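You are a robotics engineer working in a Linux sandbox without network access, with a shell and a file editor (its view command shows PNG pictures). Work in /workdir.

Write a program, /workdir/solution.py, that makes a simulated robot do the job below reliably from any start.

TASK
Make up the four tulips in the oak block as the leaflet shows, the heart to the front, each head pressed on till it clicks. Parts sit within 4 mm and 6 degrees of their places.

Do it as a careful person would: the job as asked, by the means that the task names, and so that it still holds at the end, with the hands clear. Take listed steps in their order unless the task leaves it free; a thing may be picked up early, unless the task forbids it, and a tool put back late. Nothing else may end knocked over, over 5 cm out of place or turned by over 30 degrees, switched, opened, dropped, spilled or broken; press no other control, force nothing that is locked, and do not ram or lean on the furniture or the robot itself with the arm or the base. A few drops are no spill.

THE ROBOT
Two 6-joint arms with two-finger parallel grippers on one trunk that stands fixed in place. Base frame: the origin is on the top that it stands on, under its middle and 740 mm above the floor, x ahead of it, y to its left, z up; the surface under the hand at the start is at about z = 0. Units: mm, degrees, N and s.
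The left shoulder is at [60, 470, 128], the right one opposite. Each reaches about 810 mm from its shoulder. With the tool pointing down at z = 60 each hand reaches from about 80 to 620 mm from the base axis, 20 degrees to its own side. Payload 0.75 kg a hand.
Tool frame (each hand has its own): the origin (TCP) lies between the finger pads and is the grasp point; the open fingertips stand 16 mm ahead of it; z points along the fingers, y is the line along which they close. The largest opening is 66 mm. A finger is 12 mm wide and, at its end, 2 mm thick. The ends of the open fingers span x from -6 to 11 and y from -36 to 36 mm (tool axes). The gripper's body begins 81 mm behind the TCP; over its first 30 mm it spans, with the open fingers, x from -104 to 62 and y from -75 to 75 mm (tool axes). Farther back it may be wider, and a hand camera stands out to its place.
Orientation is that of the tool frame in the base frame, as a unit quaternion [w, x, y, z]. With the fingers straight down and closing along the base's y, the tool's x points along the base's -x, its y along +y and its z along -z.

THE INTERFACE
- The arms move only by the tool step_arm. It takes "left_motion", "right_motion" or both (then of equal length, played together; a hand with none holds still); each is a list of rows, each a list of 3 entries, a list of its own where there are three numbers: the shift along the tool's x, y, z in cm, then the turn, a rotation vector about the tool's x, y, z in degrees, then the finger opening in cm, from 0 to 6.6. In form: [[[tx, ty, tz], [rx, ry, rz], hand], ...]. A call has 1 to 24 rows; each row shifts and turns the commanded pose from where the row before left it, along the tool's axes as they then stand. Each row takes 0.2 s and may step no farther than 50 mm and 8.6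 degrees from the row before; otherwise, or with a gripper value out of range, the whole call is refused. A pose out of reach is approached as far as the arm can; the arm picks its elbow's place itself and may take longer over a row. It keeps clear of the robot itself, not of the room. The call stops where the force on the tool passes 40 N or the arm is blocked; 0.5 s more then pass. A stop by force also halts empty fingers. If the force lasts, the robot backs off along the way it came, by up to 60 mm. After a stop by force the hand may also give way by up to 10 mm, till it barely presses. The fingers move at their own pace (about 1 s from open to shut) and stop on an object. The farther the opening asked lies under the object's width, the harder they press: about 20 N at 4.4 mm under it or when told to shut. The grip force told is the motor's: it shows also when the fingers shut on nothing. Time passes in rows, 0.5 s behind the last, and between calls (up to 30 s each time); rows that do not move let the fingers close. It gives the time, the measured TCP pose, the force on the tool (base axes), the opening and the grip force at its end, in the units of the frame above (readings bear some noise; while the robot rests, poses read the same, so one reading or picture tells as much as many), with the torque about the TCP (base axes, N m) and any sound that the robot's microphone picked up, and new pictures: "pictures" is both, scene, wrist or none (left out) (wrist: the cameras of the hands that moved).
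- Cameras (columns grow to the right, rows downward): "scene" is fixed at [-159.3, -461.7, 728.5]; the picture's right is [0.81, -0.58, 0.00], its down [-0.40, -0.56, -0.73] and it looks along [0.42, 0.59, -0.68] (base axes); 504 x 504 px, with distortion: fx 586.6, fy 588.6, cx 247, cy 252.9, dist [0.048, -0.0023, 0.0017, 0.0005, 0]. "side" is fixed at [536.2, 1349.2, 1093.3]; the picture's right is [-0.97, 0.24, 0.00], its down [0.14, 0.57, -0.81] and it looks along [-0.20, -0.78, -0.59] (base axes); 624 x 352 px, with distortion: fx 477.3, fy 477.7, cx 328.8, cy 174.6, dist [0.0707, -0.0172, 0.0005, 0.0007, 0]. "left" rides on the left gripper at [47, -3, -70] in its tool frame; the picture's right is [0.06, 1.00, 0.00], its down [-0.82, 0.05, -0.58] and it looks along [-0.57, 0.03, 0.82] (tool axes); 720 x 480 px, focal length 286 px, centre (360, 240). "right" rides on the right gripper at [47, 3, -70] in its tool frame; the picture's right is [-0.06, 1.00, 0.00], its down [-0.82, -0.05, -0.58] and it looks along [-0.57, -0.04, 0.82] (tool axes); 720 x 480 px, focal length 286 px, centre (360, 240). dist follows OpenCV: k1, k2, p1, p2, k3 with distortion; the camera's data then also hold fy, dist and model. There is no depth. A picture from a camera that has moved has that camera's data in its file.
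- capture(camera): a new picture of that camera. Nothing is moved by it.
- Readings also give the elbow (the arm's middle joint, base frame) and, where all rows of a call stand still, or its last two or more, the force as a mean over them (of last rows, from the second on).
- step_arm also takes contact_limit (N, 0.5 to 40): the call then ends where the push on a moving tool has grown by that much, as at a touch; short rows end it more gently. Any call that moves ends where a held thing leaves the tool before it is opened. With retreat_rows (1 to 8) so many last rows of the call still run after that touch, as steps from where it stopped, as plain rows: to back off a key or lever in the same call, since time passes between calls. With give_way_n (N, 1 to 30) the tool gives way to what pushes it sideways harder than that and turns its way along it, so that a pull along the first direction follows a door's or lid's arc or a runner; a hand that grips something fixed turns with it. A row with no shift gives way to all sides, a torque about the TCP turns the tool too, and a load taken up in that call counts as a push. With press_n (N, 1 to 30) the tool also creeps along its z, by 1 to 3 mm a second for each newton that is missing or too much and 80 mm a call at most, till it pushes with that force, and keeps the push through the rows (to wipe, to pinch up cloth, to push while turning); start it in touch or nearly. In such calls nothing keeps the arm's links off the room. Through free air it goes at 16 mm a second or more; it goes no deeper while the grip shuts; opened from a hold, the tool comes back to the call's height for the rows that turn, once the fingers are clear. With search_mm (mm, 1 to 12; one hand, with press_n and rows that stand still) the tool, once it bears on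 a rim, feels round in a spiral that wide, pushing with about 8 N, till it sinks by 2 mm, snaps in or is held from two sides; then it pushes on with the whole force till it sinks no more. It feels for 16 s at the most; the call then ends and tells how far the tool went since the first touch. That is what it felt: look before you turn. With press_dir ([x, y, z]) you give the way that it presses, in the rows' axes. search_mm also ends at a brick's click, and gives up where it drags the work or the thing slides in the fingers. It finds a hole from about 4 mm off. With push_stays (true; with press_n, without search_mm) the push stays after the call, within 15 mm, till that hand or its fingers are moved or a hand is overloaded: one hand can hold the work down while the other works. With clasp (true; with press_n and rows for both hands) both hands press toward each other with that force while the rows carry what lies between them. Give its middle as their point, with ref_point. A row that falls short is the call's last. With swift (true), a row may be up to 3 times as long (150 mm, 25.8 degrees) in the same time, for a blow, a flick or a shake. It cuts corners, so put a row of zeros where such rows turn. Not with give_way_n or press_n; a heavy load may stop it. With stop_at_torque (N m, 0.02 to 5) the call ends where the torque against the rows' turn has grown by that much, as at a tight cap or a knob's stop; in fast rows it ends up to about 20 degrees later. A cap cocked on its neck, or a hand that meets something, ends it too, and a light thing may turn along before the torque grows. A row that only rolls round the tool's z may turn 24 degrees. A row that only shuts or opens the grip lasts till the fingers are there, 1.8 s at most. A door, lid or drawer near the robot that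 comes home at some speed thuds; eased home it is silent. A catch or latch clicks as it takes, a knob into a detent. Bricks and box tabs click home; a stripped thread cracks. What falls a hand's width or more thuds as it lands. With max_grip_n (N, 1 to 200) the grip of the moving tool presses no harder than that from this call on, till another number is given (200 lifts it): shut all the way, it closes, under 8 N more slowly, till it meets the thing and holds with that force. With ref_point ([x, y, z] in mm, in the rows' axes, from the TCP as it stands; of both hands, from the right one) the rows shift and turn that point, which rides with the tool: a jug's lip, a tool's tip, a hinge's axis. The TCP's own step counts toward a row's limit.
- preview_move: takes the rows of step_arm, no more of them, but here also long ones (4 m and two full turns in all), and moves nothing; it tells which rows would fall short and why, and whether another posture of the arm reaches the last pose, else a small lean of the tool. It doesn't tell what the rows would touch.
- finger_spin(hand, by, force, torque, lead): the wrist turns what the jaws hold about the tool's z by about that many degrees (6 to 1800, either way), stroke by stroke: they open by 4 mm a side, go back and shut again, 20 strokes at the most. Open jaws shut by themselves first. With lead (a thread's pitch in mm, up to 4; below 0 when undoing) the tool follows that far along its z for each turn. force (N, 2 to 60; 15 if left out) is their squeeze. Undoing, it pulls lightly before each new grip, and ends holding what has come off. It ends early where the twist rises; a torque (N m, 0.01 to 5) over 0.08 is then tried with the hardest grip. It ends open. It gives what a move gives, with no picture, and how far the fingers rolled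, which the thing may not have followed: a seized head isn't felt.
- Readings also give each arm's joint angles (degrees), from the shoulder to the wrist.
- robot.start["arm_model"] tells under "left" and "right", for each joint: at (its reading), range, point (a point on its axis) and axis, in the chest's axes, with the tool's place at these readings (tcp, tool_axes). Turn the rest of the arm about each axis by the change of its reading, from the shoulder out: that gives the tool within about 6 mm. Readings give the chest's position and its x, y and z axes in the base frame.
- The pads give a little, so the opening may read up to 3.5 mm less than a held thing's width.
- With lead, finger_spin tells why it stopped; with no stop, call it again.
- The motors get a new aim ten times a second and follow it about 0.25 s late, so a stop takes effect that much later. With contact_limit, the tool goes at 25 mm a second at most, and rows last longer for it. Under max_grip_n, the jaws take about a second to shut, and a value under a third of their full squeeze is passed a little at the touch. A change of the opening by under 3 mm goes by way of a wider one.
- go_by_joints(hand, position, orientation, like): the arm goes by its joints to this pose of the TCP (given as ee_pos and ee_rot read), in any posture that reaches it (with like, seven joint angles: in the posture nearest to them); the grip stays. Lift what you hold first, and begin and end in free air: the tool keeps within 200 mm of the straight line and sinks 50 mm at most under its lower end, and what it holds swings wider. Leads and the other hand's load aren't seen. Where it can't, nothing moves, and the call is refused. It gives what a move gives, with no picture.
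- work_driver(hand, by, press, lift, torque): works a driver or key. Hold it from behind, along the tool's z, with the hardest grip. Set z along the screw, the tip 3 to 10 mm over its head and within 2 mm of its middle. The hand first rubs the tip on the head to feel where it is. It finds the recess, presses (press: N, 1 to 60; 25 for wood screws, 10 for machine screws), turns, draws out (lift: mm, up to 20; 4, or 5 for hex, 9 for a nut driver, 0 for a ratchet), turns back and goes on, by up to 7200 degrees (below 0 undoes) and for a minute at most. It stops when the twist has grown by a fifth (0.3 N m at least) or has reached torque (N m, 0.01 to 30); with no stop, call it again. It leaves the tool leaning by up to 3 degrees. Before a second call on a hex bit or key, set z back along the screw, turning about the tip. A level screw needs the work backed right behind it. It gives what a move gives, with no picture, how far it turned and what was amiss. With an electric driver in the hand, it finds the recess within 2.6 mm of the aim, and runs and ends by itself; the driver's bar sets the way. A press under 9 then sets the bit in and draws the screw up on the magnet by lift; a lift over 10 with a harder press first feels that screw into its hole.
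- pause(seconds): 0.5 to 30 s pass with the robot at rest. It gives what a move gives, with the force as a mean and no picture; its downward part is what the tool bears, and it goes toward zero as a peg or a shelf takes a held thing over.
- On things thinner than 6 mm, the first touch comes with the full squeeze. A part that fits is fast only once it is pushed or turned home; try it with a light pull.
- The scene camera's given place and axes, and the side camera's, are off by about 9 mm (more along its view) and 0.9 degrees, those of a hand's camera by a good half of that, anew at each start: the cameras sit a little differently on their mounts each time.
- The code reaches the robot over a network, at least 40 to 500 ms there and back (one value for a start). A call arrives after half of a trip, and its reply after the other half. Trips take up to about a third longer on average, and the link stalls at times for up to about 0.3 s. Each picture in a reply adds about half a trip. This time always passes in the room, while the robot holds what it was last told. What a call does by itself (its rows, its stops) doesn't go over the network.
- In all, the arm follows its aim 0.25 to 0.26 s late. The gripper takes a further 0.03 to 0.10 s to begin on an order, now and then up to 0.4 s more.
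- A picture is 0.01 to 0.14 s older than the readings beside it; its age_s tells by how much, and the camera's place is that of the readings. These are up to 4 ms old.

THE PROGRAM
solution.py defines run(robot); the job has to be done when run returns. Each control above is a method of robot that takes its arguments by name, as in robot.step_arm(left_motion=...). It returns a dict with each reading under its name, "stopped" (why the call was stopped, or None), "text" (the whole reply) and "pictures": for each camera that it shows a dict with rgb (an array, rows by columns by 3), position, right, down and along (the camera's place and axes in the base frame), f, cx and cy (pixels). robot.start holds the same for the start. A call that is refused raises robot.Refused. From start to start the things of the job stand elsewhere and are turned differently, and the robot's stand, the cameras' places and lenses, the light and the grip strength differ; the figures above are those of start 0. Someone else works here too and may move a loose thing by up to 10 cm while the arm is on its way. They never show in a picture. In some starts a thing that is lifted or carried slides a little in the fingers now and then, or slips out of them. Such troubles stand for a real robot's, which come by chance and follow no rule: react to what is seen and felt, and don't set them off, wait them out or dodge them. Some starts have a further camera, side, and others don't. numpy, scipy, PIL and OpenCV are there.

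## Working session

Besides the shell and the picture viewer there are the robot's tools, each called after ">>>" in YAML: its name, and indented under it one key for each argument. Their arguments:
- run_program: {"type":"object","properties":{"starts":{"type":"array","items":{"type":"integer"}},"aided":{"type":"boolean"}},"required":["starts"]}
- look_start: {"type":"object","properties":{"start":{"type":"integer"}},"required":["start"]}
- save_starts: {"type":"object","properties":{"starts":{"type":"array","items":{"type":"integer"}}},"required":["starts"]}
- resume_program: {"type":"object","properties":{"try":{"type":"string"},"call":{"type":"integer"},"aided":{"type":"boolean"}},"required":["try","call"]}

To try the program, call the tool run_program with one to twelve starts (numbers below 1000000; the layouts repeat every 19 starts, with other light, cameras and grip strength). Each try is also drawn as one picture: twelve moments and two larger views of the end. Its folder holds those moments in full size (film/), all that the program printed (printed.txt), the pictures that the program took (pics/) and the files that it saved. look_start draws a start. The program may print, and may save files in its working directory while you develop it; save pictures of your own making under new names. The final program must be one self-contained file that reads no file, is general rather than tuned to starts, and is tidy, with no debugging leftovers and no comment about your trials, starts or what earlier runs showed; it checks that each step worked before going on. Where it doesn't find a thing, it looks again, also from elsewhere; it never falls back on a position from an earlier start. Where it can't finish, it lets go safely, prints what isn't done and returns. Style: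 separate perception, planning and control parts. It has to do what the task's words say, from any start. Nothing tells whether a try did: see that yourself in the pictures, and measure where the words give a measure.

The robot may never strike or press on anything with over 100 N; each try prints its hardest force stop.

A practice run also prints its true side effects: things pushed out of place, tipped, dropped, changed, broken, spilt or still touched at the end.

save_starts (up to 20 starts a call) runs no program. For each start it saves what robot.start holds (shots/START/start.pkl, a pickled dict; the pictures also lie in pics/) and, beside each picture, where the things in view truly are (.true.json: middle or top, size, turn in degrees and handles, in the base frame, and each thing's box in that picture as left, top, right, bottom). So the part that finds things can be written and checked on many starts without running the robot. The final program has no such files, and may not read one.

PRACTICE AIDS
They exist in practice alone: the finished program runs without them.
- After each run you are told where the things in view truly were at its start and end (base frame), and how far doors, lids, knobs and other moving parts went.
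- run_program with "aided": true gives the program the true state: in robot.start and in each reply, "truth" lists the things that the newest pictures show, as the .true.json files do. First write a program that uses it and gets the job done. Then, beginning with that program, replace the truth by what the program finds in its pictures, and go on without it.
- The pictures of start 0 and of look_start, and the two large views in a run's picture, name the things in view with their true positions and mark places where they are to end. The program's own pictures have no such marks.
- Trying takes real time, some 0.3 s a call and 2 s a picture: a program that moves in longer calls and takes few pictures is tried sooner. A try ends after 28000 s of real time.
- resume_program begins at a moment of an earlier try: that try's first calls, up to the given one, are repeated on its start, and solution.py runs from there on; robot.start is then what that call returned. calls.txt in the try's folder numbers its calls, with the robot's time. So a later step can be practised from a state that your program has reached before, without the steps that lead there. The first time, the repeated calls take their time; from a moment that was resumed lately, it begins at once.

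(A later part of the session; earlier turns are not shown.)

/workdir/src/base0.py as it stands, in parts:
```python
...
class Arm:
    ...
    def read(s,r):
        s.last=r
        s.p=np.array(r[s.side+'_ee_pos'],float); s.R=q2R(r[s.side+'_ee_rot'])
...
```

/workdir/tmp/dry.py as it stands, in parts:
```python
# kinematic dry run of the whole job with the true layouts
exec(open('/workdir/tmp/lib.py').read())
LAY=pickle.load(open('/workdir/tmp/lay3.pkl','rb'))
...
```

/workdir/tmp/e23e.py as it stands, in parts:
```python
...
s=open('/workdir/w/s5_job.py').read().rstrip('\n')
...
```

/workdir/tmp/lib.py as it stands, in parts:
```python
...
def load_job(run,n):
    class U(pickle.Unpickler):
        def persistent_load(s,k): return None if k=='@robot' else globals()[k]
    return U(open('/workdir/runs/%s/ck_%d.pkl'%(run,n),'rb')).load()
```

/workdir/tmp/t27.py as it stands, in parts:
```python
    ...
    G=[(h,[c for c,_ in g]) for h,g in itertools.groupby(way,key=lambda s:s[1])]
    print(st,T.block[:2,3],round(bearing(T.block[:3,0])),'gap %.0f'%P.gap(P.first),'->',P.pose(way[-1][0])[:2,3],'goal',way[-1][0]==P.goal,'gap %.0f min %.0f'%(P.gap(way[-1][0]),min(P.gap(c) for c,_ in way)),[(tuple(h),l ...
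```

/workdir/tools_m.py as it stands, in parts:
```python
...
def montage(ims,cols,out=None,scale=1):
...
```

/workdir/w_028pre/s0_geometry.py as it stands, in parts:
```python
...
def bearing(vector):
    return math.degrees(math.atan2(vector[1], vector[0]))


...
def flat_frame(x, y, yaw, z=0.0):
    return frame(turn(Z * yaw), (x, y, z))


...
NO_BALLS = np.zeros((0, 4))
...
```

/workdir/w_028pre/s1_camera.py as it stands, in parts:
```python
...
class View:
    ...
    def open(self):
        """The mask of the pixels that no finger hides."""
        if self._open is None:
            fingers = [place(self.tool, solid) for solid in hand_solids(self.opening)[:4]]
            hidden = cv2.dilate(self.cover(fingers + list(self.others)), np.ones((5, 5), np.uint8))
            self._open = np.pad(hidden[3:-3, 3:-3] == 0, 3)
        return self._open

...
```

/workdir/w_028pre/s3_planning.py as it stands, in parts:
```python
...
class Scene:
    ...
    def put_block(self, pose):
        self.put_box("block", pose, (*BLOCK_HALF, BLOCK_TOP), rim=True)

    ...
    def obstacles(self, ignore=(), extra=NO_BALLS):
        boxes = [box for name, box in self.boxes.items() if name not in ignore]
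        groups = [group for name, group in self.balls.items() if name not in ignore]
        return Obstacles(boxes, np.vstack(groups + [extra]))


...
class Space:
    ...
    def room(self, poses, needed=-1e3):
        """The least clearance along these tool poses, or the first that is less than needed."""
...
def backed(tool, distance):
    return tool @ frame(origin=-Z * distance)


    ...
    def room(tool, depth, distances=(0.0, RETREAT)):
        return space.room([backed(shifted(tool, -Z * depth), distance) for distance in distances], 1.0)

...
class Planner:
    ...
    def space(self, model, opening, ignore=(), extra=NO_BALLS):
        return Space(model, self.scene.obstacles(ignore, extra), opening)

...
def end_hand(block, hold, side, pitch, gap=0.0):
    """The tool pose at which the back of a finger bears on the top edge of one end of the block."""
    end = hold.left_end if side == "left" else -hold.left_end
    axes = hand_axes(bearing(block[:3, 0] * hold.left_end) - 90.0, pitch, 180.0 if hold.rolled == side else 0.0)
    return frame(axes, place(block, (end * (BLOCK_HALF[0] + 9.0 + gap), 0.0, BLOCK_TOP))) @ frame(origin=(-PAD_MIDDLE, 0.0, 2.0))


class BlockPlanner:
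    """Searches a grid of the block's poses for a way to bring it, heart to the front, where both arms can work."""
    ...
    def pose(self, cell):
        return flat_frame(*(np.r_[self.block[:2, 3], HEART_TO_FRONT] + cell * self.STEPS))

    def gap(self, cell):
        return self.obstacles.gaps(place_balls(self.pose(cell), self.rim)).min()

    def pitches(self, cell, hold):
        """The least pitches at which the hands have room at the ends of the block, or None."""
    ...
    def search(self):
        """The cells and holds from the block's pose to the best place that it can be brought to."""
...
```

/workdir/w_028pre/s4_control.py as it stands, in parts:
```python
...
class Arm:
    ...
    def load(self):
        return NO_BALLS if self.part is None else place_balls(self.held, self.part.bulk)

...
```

View /workdir/tmp/m70.png

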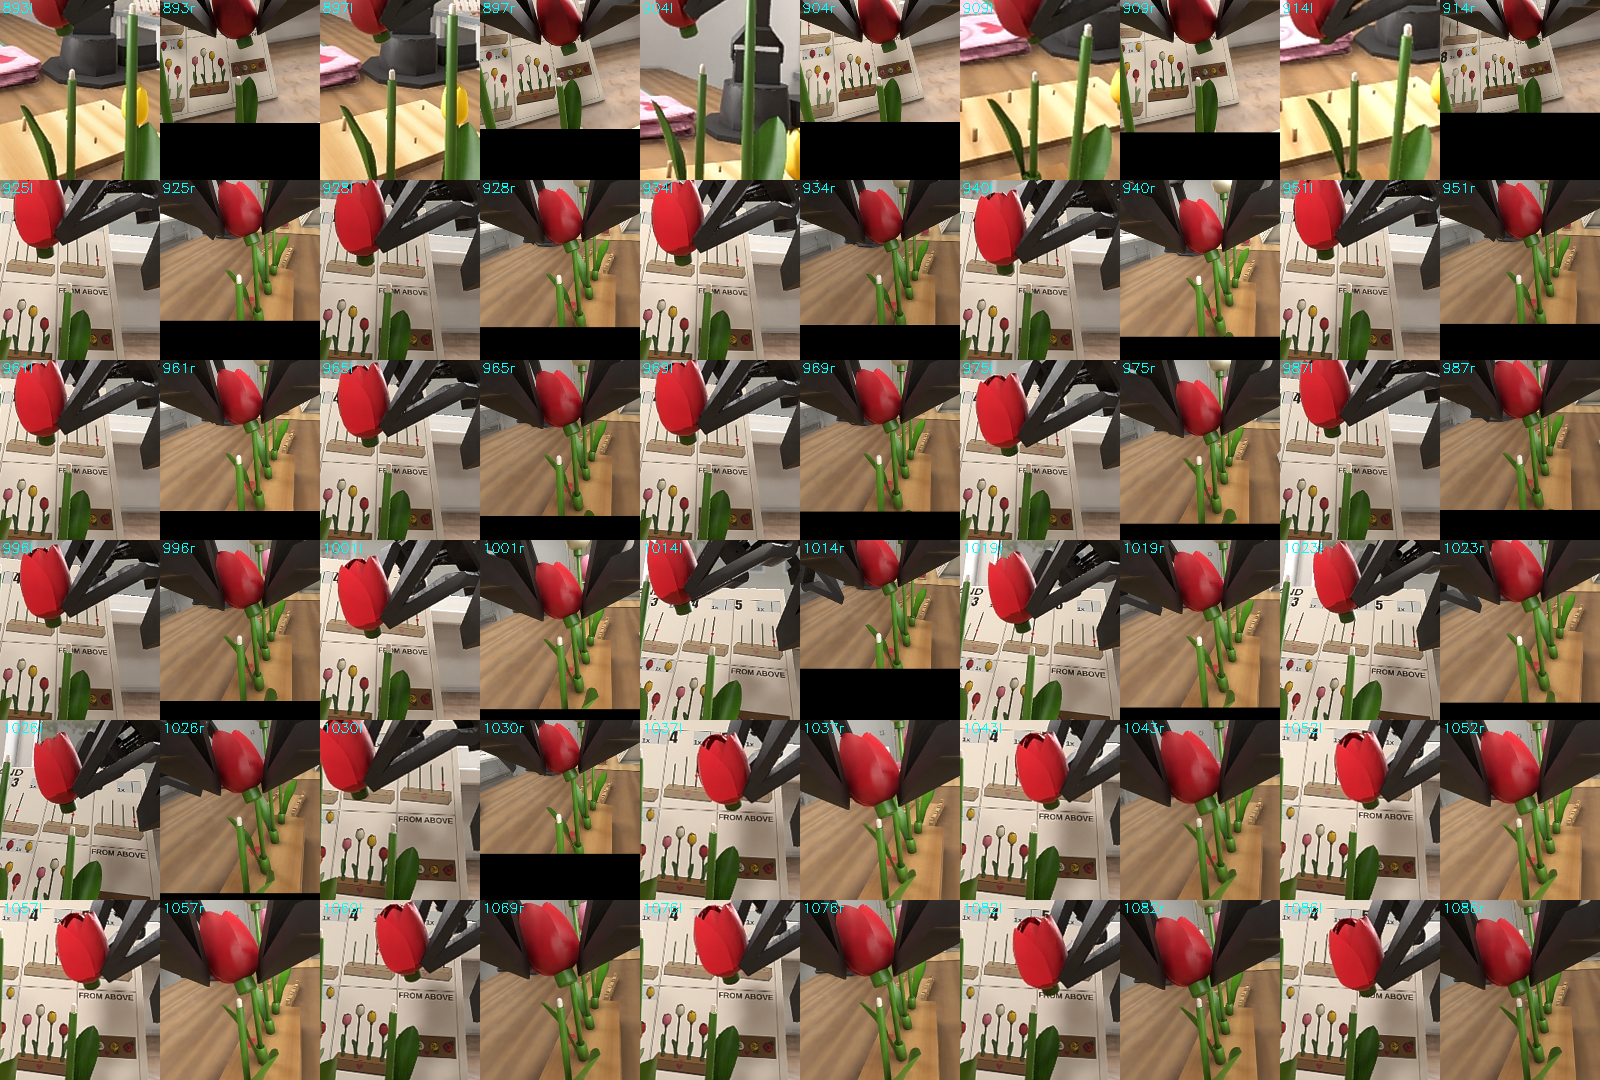

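```bash
cd /workdir; grep -n "def line_up" -B42 -A32 w/s6_job.py; grep -n "^def find_stem_top" -B62 -A50 w/s2_parts.py; sed -n 282,312p w/s3_planning.py
```

```text
104-        tool = self.planner.laying(arm.model, part, arm.held) if arm.source is None else shifted(arm.source, Z * 2)
105-        note("put down", part.name, tool @ arm.held)
106-        self.rig.park(self.rig.other(arm))
107-        self.rig.travel(arm, shifted(tool, Z * 45))
108-        self.rig.slide(arm, tool, pace=4.0, learn=0.0)
109-        self.let_go(arm)
110-        self.table.put(part, None)
111-
112-    def bring(self, arm, seat):
113-        """Takes the held part over a seat; returns the way, and the poses from which the other hand can watch."""
114-        rig = self.rig
115-        try:
116-            way, watches = self.planner.fitting(arm.model, arm.part, arm.held, seat)
117-        except NoRoom:
118-            self.put_down(arm)
119-            raise
120-        note("way", way.cost, bearing(way.tool[:3, 2]), way.depth, arm.model.reach(way.tool))
121-        rig.park(rig.other(arm))
122-        rig.grip(rig.other(arm), WIDE_OPEN)
123-        rig.travel(arm, shifted(way.tool, Z * 2 * HOVER))
124-        return way, watches
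125-
126-    def see_held(self, arm, views, play):
127-        """Measures anew how the part sits in the hand; returns whether it was seen."""
128-        pads = arm.tool @ frame(origin=(PAD_MIDDLE, 0.0, 7.0))
129-        fit = find_held(views, arm.part, arm.tool @ arm.held, pads, play)
130-        change = inverse(pads) @ fit.pose @ inverse(arm.tool @ arm.held) @ pads
131-        note("held", fit.support, change[:3, 3], turn_vector(change))
132-        # It takes a plain sight to believe that the part has jumped since it was seen a moment ago.
133-        seen = fit.support > (0.65 if play < 1 and length(fit.pose[:3, 3] - place(arm.tool, arm.foot)) > 3 else 0.35)
134-        if seen:
135-            arm.held = inverse(arm.tool) @ fit.pose
136-            if abs(turn_vector(change)[1]) > 9:
137-                arm.source = None
138-                raise Trouble(f"the {arm.part.name} has turned in the fingers")
139-        return seen
140-
141-    def over(self, arm, seat, gap):
142-        """The tool pose that has the held part in line with a seat, its foot so far above it."""
143-        part = arm.tool @ arm.held
144-        return frame(turn_onto(part[:3, 2], seat[:3, 2]) @ part[:3, :3], place(seat, Z * gap)) @ inverse(arm.held)
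145-
146:    def line_up(self, arm, find_seat, gaps):
147-        """Corrects the hand by both cameras until the part is right over its seat; returns the seat or None."""
148-        rig, unseen = self.rig, 0
149-        for attempt in range(9):
150-            views = rig.look(arm, rig.other(arm))
151-            if not arm.holds:
152-                raise Trouble(f"the {arm.part.name} has slipped")
153-            seat = find_seat(views)
154-            if seat is None or not self.see_held(arm, views, 1.0 if attempt == unseen else 0.4):
155-                note("unseen", seat)
156-                unseen += 1
157-                if unseen > 1 + attempt // 3:
158-                    break
159-                continue
160-            off = inverse(seat) @ arm.tool @ arm.held
161-            aside, lean = length(off[:2, 3]), angle_between(off[:3, 2], Z)
162-            note("off", off[:3, 3], lean, seat)
163-            if aside < 0.5 + 0.07 * attempt and lean < 2.5 + 0.2 * attempt and off[2, 3] < gaps[1] + 2:
164-                return seat
165-            rough = aside > 2.5 or lean > 5
166-            rig.settle(arm, self.over(arm, seat, gaps[0 if rough else 1]), 0.8 if rough else 0.45, arm.foot, tries=4)
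167-        return None
168-
169-    def depth(self, arm, seat):
170-        return -place(inverse(seat) @ arm.tool, arm.foot)[2]
171-
172-    def lower(self, arm, seat, depths, rubbing=True):
173-        """Lowers the held part in small steps and rubs it in where it lags; returns how deep it has got."""
174-        start = self.over(arm, seat, 0.0)
175-        for depth in depths:
176-            self.rig.nudge(arm, shifted(start, -seat[:3, 2] * depth), arm.foot, (1.0, 1.0, 0.7), 0.0)
177-            note("lower", depth, place(inverse(seat) @ arm.tool, arm.foot), arm.force)
178-            if rubbing and self.depth(arm, seat) < depth - 2.5:
459-    """The middle of the hole that shows near a point of the block's top, or None."""
460-    steps = np.arange(-16.0, 16.1, 0.2)
461-    pixels = view.project(guess + box_corners(steps, steps, [0.0]).reshape(len(steps), len(steps), 3))
462-    colours = view.sample(view.colour, pixels)
463-    hidden = cv2.dilate((is_green(colours) | ~view.pick(view.open, pixels)).astype(np.uint8), np.ones((7, 7), np.uint8)) > 0
464-    wood = cv2.medianBlur(colours.astype(np.uint8), 81)
465-    shades = np.log((colours + 15.0) / (wood + 15.0)) * ~hidden[..., None]
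466-    dark = np.clip(-shades[..., :2].mean(-1), 0, 0.4)
467-    spots = (cv2.GaussianBlur(dark, (0, 0), 11) - cv2.GaussianBlur(dark, (0, 0), 32))[22:-22, 22:-22]
468-    if spots.max() < 0.025:
469-        return None
470-    # Light may fall on the hole's wall, so its extent is that of all that differs from the wood.
471-    offsets = np.dstack(np.indices(dark.shape)) - 22 - np.unravel_index(spots.argmax(), spots.shape)
472-    differs = np.where(hidden, 0.4, np.clip(np.abs(shades).max(-1) / spots.max() * 1.2, 0, 1)).astype(np.float32)
473-    disc = np.clip(4.6 - length(np.dstack(np.meshgrid(steps, steps))), 0, 0.6).astype(np.float32)
474-    scores = cv2.filter2D(differs, -1, disc) * (length(offsets) < 13)
475-    pixel = pixels.reshape(-1, 2)[scores.argmax()]
476-    return pixel if view.shows(view.on_level(pixel, guess[2]) + lathe((0, 3.0))).all() else None
477-
478-
479-def holes_agree(views, holes):
480-    """Whether most of these holes that lie in the pictures are seen at their places."""
481-    sights = [(view, hole, hole_pixel(view, hole)) for view in views for hole in holes if view.shows(hole + lathe((0, 8.0))).all()]
482-    gaps = [99.0 if pixel is None else length(view.on_level(pixel, hole[2]) - hole) for view, hole, pixel in sights]
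483-    note("holes", np.array(gaps))
484-    return 2 * sum(gap < 5.5 for gap in gaps) > len(gaps) - (not gaps)
485-
486-
487-def find_hole(views, guess):
488-    """A frame at the mouth of a hole, with z up; None unless all pictures show it."""
489-    pixels = [hole_pixel(view, guess[:3, 3]) for view in views]
490-    if any(pixel is None for pixel in pixels):
491-        return None
492-    return frame(origin=triangulate(views, pixels))
493-
494-
495-def green_end(view, pose, reach):
496-    """How far beyond this frame's origin a stem ends that comes along its z; None if that isn't seen."""
497-    stations = np.arange(-reach - 4.0, reach + 4.0, 0.1)
498-    points = place(pose, stations[:, None] * Z)
499-    sideways = unit(np.cross(pose[:3, 2], pose[:3, 3] - view.eye))
500-    colours = sum(view.sample(view.colour, view.project(points + sideways * k)) for k in (-0.8, 0.0, 0.8)) / 3
501-    green = np.clip(greenness(colours) / 0.06, 0, 1)
502-    sums = np.cumsum(green - 0.5)
503-    best = np.argmax((sums - np.minimum.accumulate(sums))[40:-25]) + 40
504-    if green[best - 40:best].mean() < 0.7 or green[best:best + 25].mean() > 0.4 or not view.shows(points[best - 20:best + 20]).all():
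505-        return None
506-    # Seen aslant, the green ends at a rim and not in the middle.
507-    elevation = math.radians(90.0 - angle_between(pose[:3, 2], view.eye - points[best]))
508-    return stations[best] + PIN_RADIUS * math.tan(elevation)
509-
510-
511-def find_shoulder(views, stem):
512-    """A frame on the line of a standing stem's upper part, about where its pin begins; or None."""
513-    piece = Stem(50.0)
514-    pose = stem.pose @ frame(origin=Z * (stem.size - piece.size))
515-    pivot = pose @ frame(origin=Z * (piece.shoulder - 12.0))
516-    pose, _ = Silhouettes(views).improve(pose, piece.probes[:-1], [0.7, 0.7, 0.01, 3.5, 3.5, 0.01], pivot)
517-    fit = fit_sides(views, pose, 5.0, piece.shoulder - 4.0, [1, 1, 0.01, 2, 2, 0.01])
518-    return fit.pose @ frame(origin=Z * piece.shoulder) if fit.support > 0.35 else None
519-
520-
521:def find_stem_top(views, stem):
522-    """A frame at the tip of a standing stem's pin, with z along the stem; or None."""
523-    shoulder = find_shoulder(views, stem)
524-    ends = [None if shoulder is None else green_end(view, shoulder, 6.0) for view in views]
525-    if None in ends:
526-        return None
527-    pixels = [view.project(place(shoulder, Z * end)) for view, end in zip(views, ends)]
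528-    return frame(shoulder[:3, :3], triangulate(views, pixels)) @ frame(origin=Z * PIN_LENGTH)
529-
530-
531-def stem_excess(view, stem):
532-    """How much higher a stem stands in its hole than it should; None if its end isn't seen."""
533-    shoulder = find_shoulder([view], stem)
534-    return None if shoulder is None else green_end(view, shoulder, 34.0)
535-
536-
537-def fit_sides(views, pose, low, high, spread, reaches=(6, 3, 2)):
538-    """Fits the two sides of a stem between two heights."""
539-
540-    def observe(pose, reach):
541-        marks, sought = [], 0
542-        for view in views:
543-            sideways = unit(np.cross(Z, place(inverse(pose), view.eye)))
544-            spine = along(Z * low, Z * high, 1.5)
545-            points = np.vstack([spine + sideways * STEM_RADIUS, spine - sideways * STEM_RADIUS])
546-            outward = unit(view.project(place(pose, points)) - view.project(place(pose, points * Z)))
547-            normals = line_normals(view, pose, points, Z)
548-            normals *= np.sign((normals * outward).sum(1))[:, None]
549-            seen = view.shows(place(pose, points))
550-            sought += seen.sum()
551-            if seen.any():
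552-                marks.append(find_edges(view, pose, points[seen], normals[seen], reach, green_edge))
553-        return marks, sought
554-
555-    return fit_pose(pose, observe, spread, reaches, pose @ frame(origin=Z * (low + high) / 2))
556-
557-
558-def slipped(pose, pads, turns, slides):
559-    """The poses that a part may have after it has turned and slid between the pads."""
560-    return pads @ screws(np.insert(box_corners(turns, slides, slides), [0, 1, 2], 0.0, axis=1)) @ inverse(pads) @ pose
561-
562-
563-def find_held(views, part, guess, pads, play):
564-    """Fits a part that sits between the pads, which are at the origin of that frame (tool axes).
565-
566-    play tells how far it is likely to be from the guess: 1 after a grasp, less where it was seen a moment ago.
567-    """
568-    if isinstance(part, Head):
569-        fits = (fit_part(views, part, pose, np.array([0.7, 1.5, 0.7, 2.5, 1.0, 2.5]) * play, (12, 6, 3, 2), pads)
570-                for pose in [guess, *slipped(guess, pads, [0], range(-12, 13, 4))])
571-        near = next(fits)
def watching_poses(space, seat, holder, tool, opening, seen, row):
    """Yields the poses, the best first, from which one hand's camera can watch the other work at a seat.

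    The view should cross that of the holder's own camera, whose hand is at this tool pose. No things
    in seen may hide the seat, and the view must not run along the row of stems.
    """
    point = seat.pose[:3, 3]
    own = bearing(point - (tool @ holder.mount)[:3, 3])
    options = []
    for azimuth, steeper, distance, raised in itertools.product(range(-180, 180, 8), (-8, 0, 10, 20), (150, 180, 215, 255), (12, 28)):
        crossing = abs(wrap(azimuth - own))
        if 35 < crossing < 145 and abs(heading(azimuth) @ row) < 0.955:
            pose = aim_camera(space.model, point, azimuth, 90 - seat.elevation - steeper - raised, distance, raised)
            joints = space.model.reach(pose)
            if joints is not None:
                cost = abs(crossing - 98) / 25 + abs(steeper - 2) / 10 + distance / 40 + max(0.0, abs(joints[3]) - 90) / 30
                options.append((cost, pose, joints))
    hand, eyes = hand_shape(round(opening)), []
    for _, pose, joints in sorted(options, key=lambda option: option[0]):
        eye = (pose @ space.model.mount)[:3, 3]
        if (all(angle_between(eye - point, other - point) > 12 for other in eyes)
                and sight_is_free(eye, point, seen, hand, tool) and space.clearance(joints) > 12):
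            eyes.append(eye)
            yield pose


# A way to hold a part: the pads meet its axis at a height, so deep in the hand's z. The fingers are
# pitched from its axis and head along spin; cost tells how little it suits the job. A hand that comes
# so far aside wedges one finger in beside the part, and draws it to the middle as the fingers close.
Grasp = namedtuple("Grasp", "height pitch spin depth cost aside", defaults=[0.0])
```

```bash
cd /workdir; cat > tmp/b58.py <<'EOF'
exec(open('/workdir/tmp/lib.py').read())
job=load_job('020_start20',72); rig=job.rig; table=job.table
print(table.block[:2,3], bearing(table.block[:3,0]), [s.pose[:3,3] for s in table.stems], rig.scene.boxes['board'][0][:3,3], list(rig.scene.boxes))
def tryit(x,y,yaw):
    table.put_block(flat_frame(x,y,yaw))
    spaces=[rig.space(arm,0.0,ignore=["block"],other=NO_BALLS) for arm in rig.arms]
    p=BlockPlanner(spaces,rig.scene.obstacles(["block","table"]),table.block); t=time.time()
    print((x,y,yaw),'gap %.0f'%p.gap(p.first),[p.pitches(p.first,h) for h in p.HOLDS])
    try: w=p.search(); print(len(w),w[-1][0],sum(a[1]!=b[1] for a,b in zip(w,w[1:])),time.time()-t)
    except NoRoom as e: print(e,time.time()-t)
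    return p
p=tryit(362,70,-174)
for hold in p.HOLDS:
    block=p.pose(p.first)
    print(hold,[[round(s.room([backed(end_hand(block,hold,s.model.side,pt,8.0),32),end_hand(block,hold,s.model.side,pt,8.0),end_hand(block,hold,s.model.side,pt,0.0)])) for pt in (-36,-24,-12,0,10,20,30,40,50)] for s in p.spaces])
EOF
timeout 100 python3 tmp/b58.py; grep -n "def room" -A22 w/s3_planning.py; grep -n "def hand_axes" -A8 w/*.py
```

```text
[335.42   4.14] -174.6324535395622 [array([288.28, 199.  ,  20.04]), array([228.85, 258.7 ,  20.66]), array([221.16, 299.8 ,  20.25]), array([280.75, 240.32,  20.18])] [ 282.98 -198.76    0.73] ['table', 'base 1', 'base -1', 'leaflet', 'block', 'rest', 'rail 1', 'rail -1', 'board', 'beyond the board', "leaflet's foot"]
(362, 70, -174) gap 29 [None, None, None, [10, 0], [10, 0], [10, 0]]
12 (-1, -5, 0) 0 1.1323027610778809
Hold(left_end=1, rolled=None) [[-1000, 25, 25, -1000, -1000, -1000, -1000, -1000, -1000], [-1000, -1000, -1000, -1000, -1000, -1000, -1000, -1000, -1000]]
Hold(left_end=1, rolled='left') [[-1000, 25, 25, 26, 25, 25, 26, -1000, -1000], [-1000, -1000, -1000, -1000, -1000, -1000, -1000, -1000, -1000]]
Hold(left_end=1, rolled='right') [[-1000, 25, 25, -1000, -1000, -1000, -1000, -1000, -1000], [-1000, -1000, -1000, -1000, -1000, -1000, -1000, -1000, -1000]]
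Hold(left_end=-1, rolled=None) [[-1000, -1000, -1000, -1000, 5, 10, 11, 7, 2], [26, 25, 25, 26, -1000, -1000, -1000, -1000, -1000]]
Hold(left_end=-1, rolled='left') [[-1000, -1000, -1000, 1, 6, 10, 10, 6, 1], [26, 25, 25, 26, -1000, -1000, -1000, -1000, -1000]]
Hold(left_end=-1, rolled='right') [[-1000, -1000, -1000, -1000, 5, 10, 11, 7, 2], [26, 25, 25, 26, -1000, -1000, -1000, -1000, -1000]]
119:    def room(self, poses, needed=-1e3):
120-        """The least clearance along these tool poses, or the first that is less than needed."""
121-        path, least = [self.model.reach(pose) for pose in poses], 1e3
122-        if any(joints is None for joints in path):
123-            return -1e3
124-        for joints in path:
125-            least = min(least, self.clearance(joints))
126-            if least < needed:
127-                break
128-        return least
129-
130-    def sweep(self, a, b, margin):
131-        """Steps along the straight joint path, short ones near things; None unless it keeps margin(joints)."""
132-        span = max(np.abs(b - a) @ self.LEVERS, 1e-6)
133-        steps, share, clearance = [], 0.0, self.clearance(a)
134-        while share < 1.0:
135-            share = min(1.0, share + np.clip(2.0 * clearance, 10.0, 110.0) / span)
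136-            steps.append(a + (b - a) * share)
137-            clearance = self.clearance(steps[-1])
138-            if clearance < margin(steps[-1]):
139-                return None
140-        return steps
141-
--
402:    def room(tool, depth, distances=(0.0, RETREAT)):
403-        return space.room([backed(shifted(tool, -Z * depth), distance) for distance in distances], 1.0)
404-
405-    for spin in range(-180, 180, spacing):
406-        tool = flat_frame(*seat.pose[:2, 3], spin, seat.pose[2, 3]) @ inverse(held)
407-        above = space.room([shifted(tool, Z * gap) for gap in (0.0, HOVER, 2 * HOVER)], 1.0)
408-        if above > 1.0 and room(tool, seat.least) > 1.0:
409-            depths = np.linspace(seat.least, seat.most, int((seat.most - seat.least) / (1.5 * spacing)) + 2)[1:]
410-            depth = max(itertools.takewhile(lambda depth: room(tool, depth) > 1.5, depths), default=seat.least)
411-            joints = space.model.reach(tool)
412-            cost = (min((seat.most - depth) / 8, 6.0) + 6.0 - min(above, room(tool, (seat.least + depth) / 2), 6.0)
413-                    + (room(tool, depth, (40.0, 60.0)) < 1.0) * 2.0
414-                    + max(0.0, abs(joints[3]) - 80) / 30 + max(0.0, 60 - joints[2]) / 4 + max(0.0, 32 - joints[4]) / 8)
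415-            yield Way(cost + (0.0 if seat.heading is None else abs(wrap(spin - seat.heading)) / 50), tool, depth)
416-
417-
418-def collar_hand(foot, azimuth, pitch):
419-    """The tool pose that holds the collar of a leaf on its stem."""
420-    return shifted(hand_on(Grasp(9.5, pitch, azimuth, 12.0, 0.0)), foot)
421-
422-
423-def strokes_within(low, high, direction, angle):
424-    """The hand's first and last azimuth in each of the strokes that turn a leaf from a direction by an angle.
w/s0_geometry.py:127:def hand_axes(azimuth, pitch, roll=0.0):
w/s0_geometry.py-128-    """Tool axes with the fingers raised by pitch from straight down, toward the azimuth."""
w/s0_geometry.py-129-    return turn(Z * azimuth) @ turn(Y * (180.0 - pitch)) @ turn(Z * roll)
w/s0_geometry.py-130-
w/s0_geometry.py-131-
w/s0_geometry.py-132-def solve(misfit, start, spread, robust=True, rounds=4):
w/s0_geometry.py-133-    """Least squares with a prior of the given spread around zero; returns values and misfit."""
w/s0_geometry.py-134-    values, spread = np.array(start, float), np.asarray(spread, float)
w/s0_geometry.py-135-    for _ in range(rounds):
```

```bash
cd /workdir; grep -n "^def fit_pose" -A36 w/s*.py | cut -d- -f3- | cut -c1-170; grep -n "^def find_edges" -A24 w/s*.py | cut -d- -f3- | cut -c1-170; grep -n "^Marks\|^Fit\|^HOVER\|PIN_LENGTH.*=" w/*.py; sed -n 571,590p w/s2_parts.py; grep -n "    def slide" -A14 w/s4_control.py;  grep -n "    def look" -A14 w/s4_control.py; grep -n "    def align" -A10 w/s1_camera.py; grep -n "def improve" -A22 w/s*.py | cut -d- -f3-
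cat > tmp/m70b.py <<'EOF'
import cv2,glob,json,os,numpy as np,sys
sys.path.insert(0,'/workdir')
from tools_m import montage
d='runs/028_start70/pics/'
ims=[]
for n in [1095,1098,1099,1102,1106,1108,1110,1111,1112,1124]:
    for s in ('left','right'):
        if not os.path.exists(d+f'{n}_{s}.png'): continue
        j=json.load(open(d+f'{n}_{s}.json')); im=cv2.imread(d+f'{n}_{s}.png')
        P=np.array([353,-84,152.])-np.array(j['position']); z=P@j['along']; u=360+286*(P@j['right'])/z; v=240+286*(P@j['down'])/z
        k=200/(110*286/max(z,60))
        c=cv2.warpAffine(im,np.array([[-k,0,100+u*k],[0,-k,130+v*k]]),(200,240),flags=cv2.INTER_CUBIC)
        cv2.putText(c,f'{n}{s[0]}',(2,12),0,.45,(255,255,0)); ims.append(c)
montage(ims,7,'tmp/m70.png')
EOF
python3 tmp/m70b.py
```

```text
w/s1_camera.py:141:def fit_pose(pose, observe, spread, reaches, pivot=None):
    """Moves a thing's pose until its outline lies on the edges in the pictures.

    observe(pose, reach) returns the marks and how many were looked for. spread tells how far the
    pose may be off, as turns and shifts in the axes of the pivot.
    """
    pivot = pose if pivot is None else pivot
    rest, change = inverse(pivot) @ pose, np.zeros(6)
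    for reach in reaches:
        marks, sought = observe(pivot @ screw(change) @ rest, reach)
        if not sum(len(m.points) for m in marks):
            return Fit(pose, [], 0.0)

        def misfit(values):
            moved = pivot @ screw(values) @ rest
            return np.concatenate([mark_errors(m, moved) for m in marks]) / max(0.5, reach / 5)

        change, _ = solve(misfit, change, spread, rounds=2)
    pose = pivot @ screw(change) @ rest
    kept = [(m, np.abs(mark_errors(m, pose)) < 1.2) for m in marks]
    marks = [Marks(m.view, m.points[k], m.pixels[k], m.normals[k]) for m, k in kept]
    return Fit(pose, marks, sum(len(m.points) for m in marks) / max(sought, 1))


def finger_marks(opening):
    """Points on the fingers' outline, and its direction at each, in the tool frame."""
    points, directions = [], []
    for (a, b), count in zip(FINGER_EDGES, (12, 4, 16)):
        for side in (1, -1):
            points.append((np.linspace(a, b, count) + Y * opening / 2) * (1, side, 1))
            directions.append(np.tile(unit(b - a) * (1, side, 1), (count, 1)))
    return np.vstack(points), np.vstack(directions)


def find_fingers(views):
    """Fits the fingers' outline in the pictures of one camera; that ties it to its own hand."""
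    shifts = box_corners(np.arange(-12, 12.1, 0.8), np.arange(-12, 12.1, 0.8), np.arange(-18, 18.1, 1.5))
w/s1_camera.py:102:def find_edges(view, pose, points, outward, reach, gate=None):
    """Looks for the outline near points of a thing, along the given directions in the picture.

    gate(inside, outside) weighs a step by the colours on its two sides.
    """
    pixels = view.project(place(pose, points))
    offsets = np.arange(-reach - 2.5, reach + 2.6, 0.5)
    line = pixels[:, None] + offsets[None, :, None] * outward[:, None]
    across = (outward[:, ::-1] * (1, -1))[:, None]
    colours = sum(view.sample(view.colour, line + across * k) for k in (-1, 0, 1)) / 3
    steps = length(colours[:, 5:-3] - colours[:, 3:-5])
    scores = steps / (colours[:, 4:-4].mean(-1) + 40.0)
    if gate is not None:
        scores = scores * gate(colours[:, :-8], colours[:, 8:])
    peaks = (steps[:, 1:-1] >= steps[:, :-2]) & (steps[:, 1:-1] >= steps[:, 2:])
    scores = scores[:, 1:-1] * peaks
    best = (scores / (1.0 + (offsets[5:-5] / (reach + 1.0)) ** 2)).argmax(1)
    rows = np.arange(len(points))
    before, top, after = (steps[rows, best + k] for k in range(3))
    found = offsets[best + 5] + 0.25 * np.clip((before - after) / (before - 2 * top + after - 1e-6), -2, 2)
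    good = scores[rows, best] > 0.025
    return Marks(view, points[good], (pixels + found[:, None] * outward)[good], outward[good])


def line_normals(view, pose, points, directions):
w/s0_geometry.py:198:STEM_RADIUS, PIN_RADIUS, PIN_LENGTH = 3.0, 2.15, 6.0
w/s1_camera.py:8:Marks = namedtuple("Marks", "view points pixels normals")
w/s1_camera.py:9:Fit = namedtuple("Fit", "pose marks support")
        near = next(fits)
        far = near if near.support > 0.58 else max(fits, key=lambda fit: fit.support)
        return far if far.support > near.support + 0.1 else near
    silhouettes, probes = Silhouettes(views), part.probes
    spread, spins = np.array([1.5, 6.0, 8.0 if isinstance(part, Leaf) else 1.5, 3.0, 1.0, 3.0]), (-12, 0, 12)
    poses = np.vstack([slipped(guess @ flat_frame(0, 0, spin), pads, range(-180, 180, 4), range(-12, 13, 3)) for spin in spins])
    near, cost = silhouettes.improve(guess, probes, spread * play, pads)
    far, far_cost = min((silhouettes.improve(poses[k], probes, spread, pads)
                         for k in spread_out(poses[:, :3, 2], silhouettes.costs(poses, probes), 0.3, 3, 9.0)), key=lambda pair: pair[1])
    pose, spread = far if far_cost < cost - 0.15 else near, np.maximum(spread * play, 1.0)
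    if isinstance(part, Leaf):
        return fit_part(views, part, pose, spread, (12, 6, 3, 2), pads)
    return fit_foot(views, pose @ frame(origin=Z * (place(inverse(pose), pads[:3, 3])[2] - place(inverse(guess), pads[:3, 3])[2])))


def fit_foot(views, pose):
    """Fits the lower part of a stem: first its sides, then its foot."""
    piece = Stem(80.0)
    pose = fit_sides(views, pose, 2.0, piece.shoulder, [2, 2, 0.01, 2, 2, 0.01], (10, 5, 3)).pose
    ends = [end for view in views if (end := green_end(view, pose @ frame(turn(X * 180)), 16.0)) is not None]
208:    def slide(self, arm, *poses, pace=12.0, learn=0.7):
209-        self.follow(arm, self.line(arm, poses, pace), learn)
210-
211-    def draw_back(self, arm, ignore):
212-        """Draws an open hand straight back from a part, as far as there is room."""
213-        distance = self.space(arm, ignore=[ignore.name]).retreat(arm.tool)
214-        self.slide(arm, backed(arm.tool, 12.0), backed(arm.tool, distance), pace=9.0)
215-
216-    def nudge(self, arm, pose, point, weights=(1.0, 1.0, 0.4), learn=0.5):
217-        """One small move that brings a point of the tool toward where this pose has it."""
218-        self.follow(arm, [arm.joints + arm.step_toward(self.joints_for(arm, pose), point, weights)], learn)
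219-
220-    def settle(self, arm, pose, within, point=(0.0, 0.0, 0.0), weights=(1.0, 1.0, 0.4), tries=5):
221-        """Nudges the joints until a point of the tool is where this pose has it."""
222-        for _ in range(tries):
270:    def look(self, *arms):
271-        """New pictures from the cameras of these arms, at rest."""
272-        still = {arm.side + "_motion": arm.rows_to(arm.aim) for arm in arms}
273-        reply = self.take_in(self.robot.step_arm(pictures="wrist", **still))
274-        hands = {arm: [place(arm.tool, solid) for solid in hand_solids(arm.width)] for arm in self.arms}
275-        views = [View(arm.model, reply, hands[self.other(arm)]) for arm in arms]
276-        return views if len(arms) > 1 else views[0]
32:    def align(self, point, pixel):
33-        """Turns the camera's pose so that the point shows at this pixel."""
34-        self.camera = frame(turn_onto(self.rays(pixel), point - self.eye) @ self.camera[:3, :3], self.eye)
35-
36-    @property
37-    def eye(self):
38-        return self.camera[:3, 3]
39-
40-    @property
41-    @functools.lru_cache(8)
42-    def colour(self):
w/s2_parts.py:80:    def improve(self, pose, probes, spread, pivot=None):
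        """A random search round a pose; returns the best pose and its cost."""
        random = np.random.default_rng(0)
        pivot = shifted(pose, pose[:3, :3] @ probes[0, :3]) if pivot is None else pivot
        spread = np.array(spread, float)
        changes = np.zeros((1, 6))
        for shrink in (1.0, 0.6, 0.35, 0.2, 0.1):
            changes = np.vstack([changes, changes[random.integers(len(changes), size=700)]
                                 + random.normal(size=(700, 6)) * spread * shrink])
            poses = pivot @ screws(changes) @ inverse(pivot) @ pose
            costs = self.costs(poses, probes) + 0.01 * ((changes / spread) ** 2).sum(1)
            order = np.argsort(costs)
            changes = changes[order[:10]]
        return poses[order[0]], costs[order[0]]


class Petals(Evidence):
    """Maps of how much several pictures look like one head's petals."""

    AROUND = np.array([heading(angle)[:2] for angle in range(0, 360, 20)])

    def __init__(self, views, colour):
        self.views = views
```

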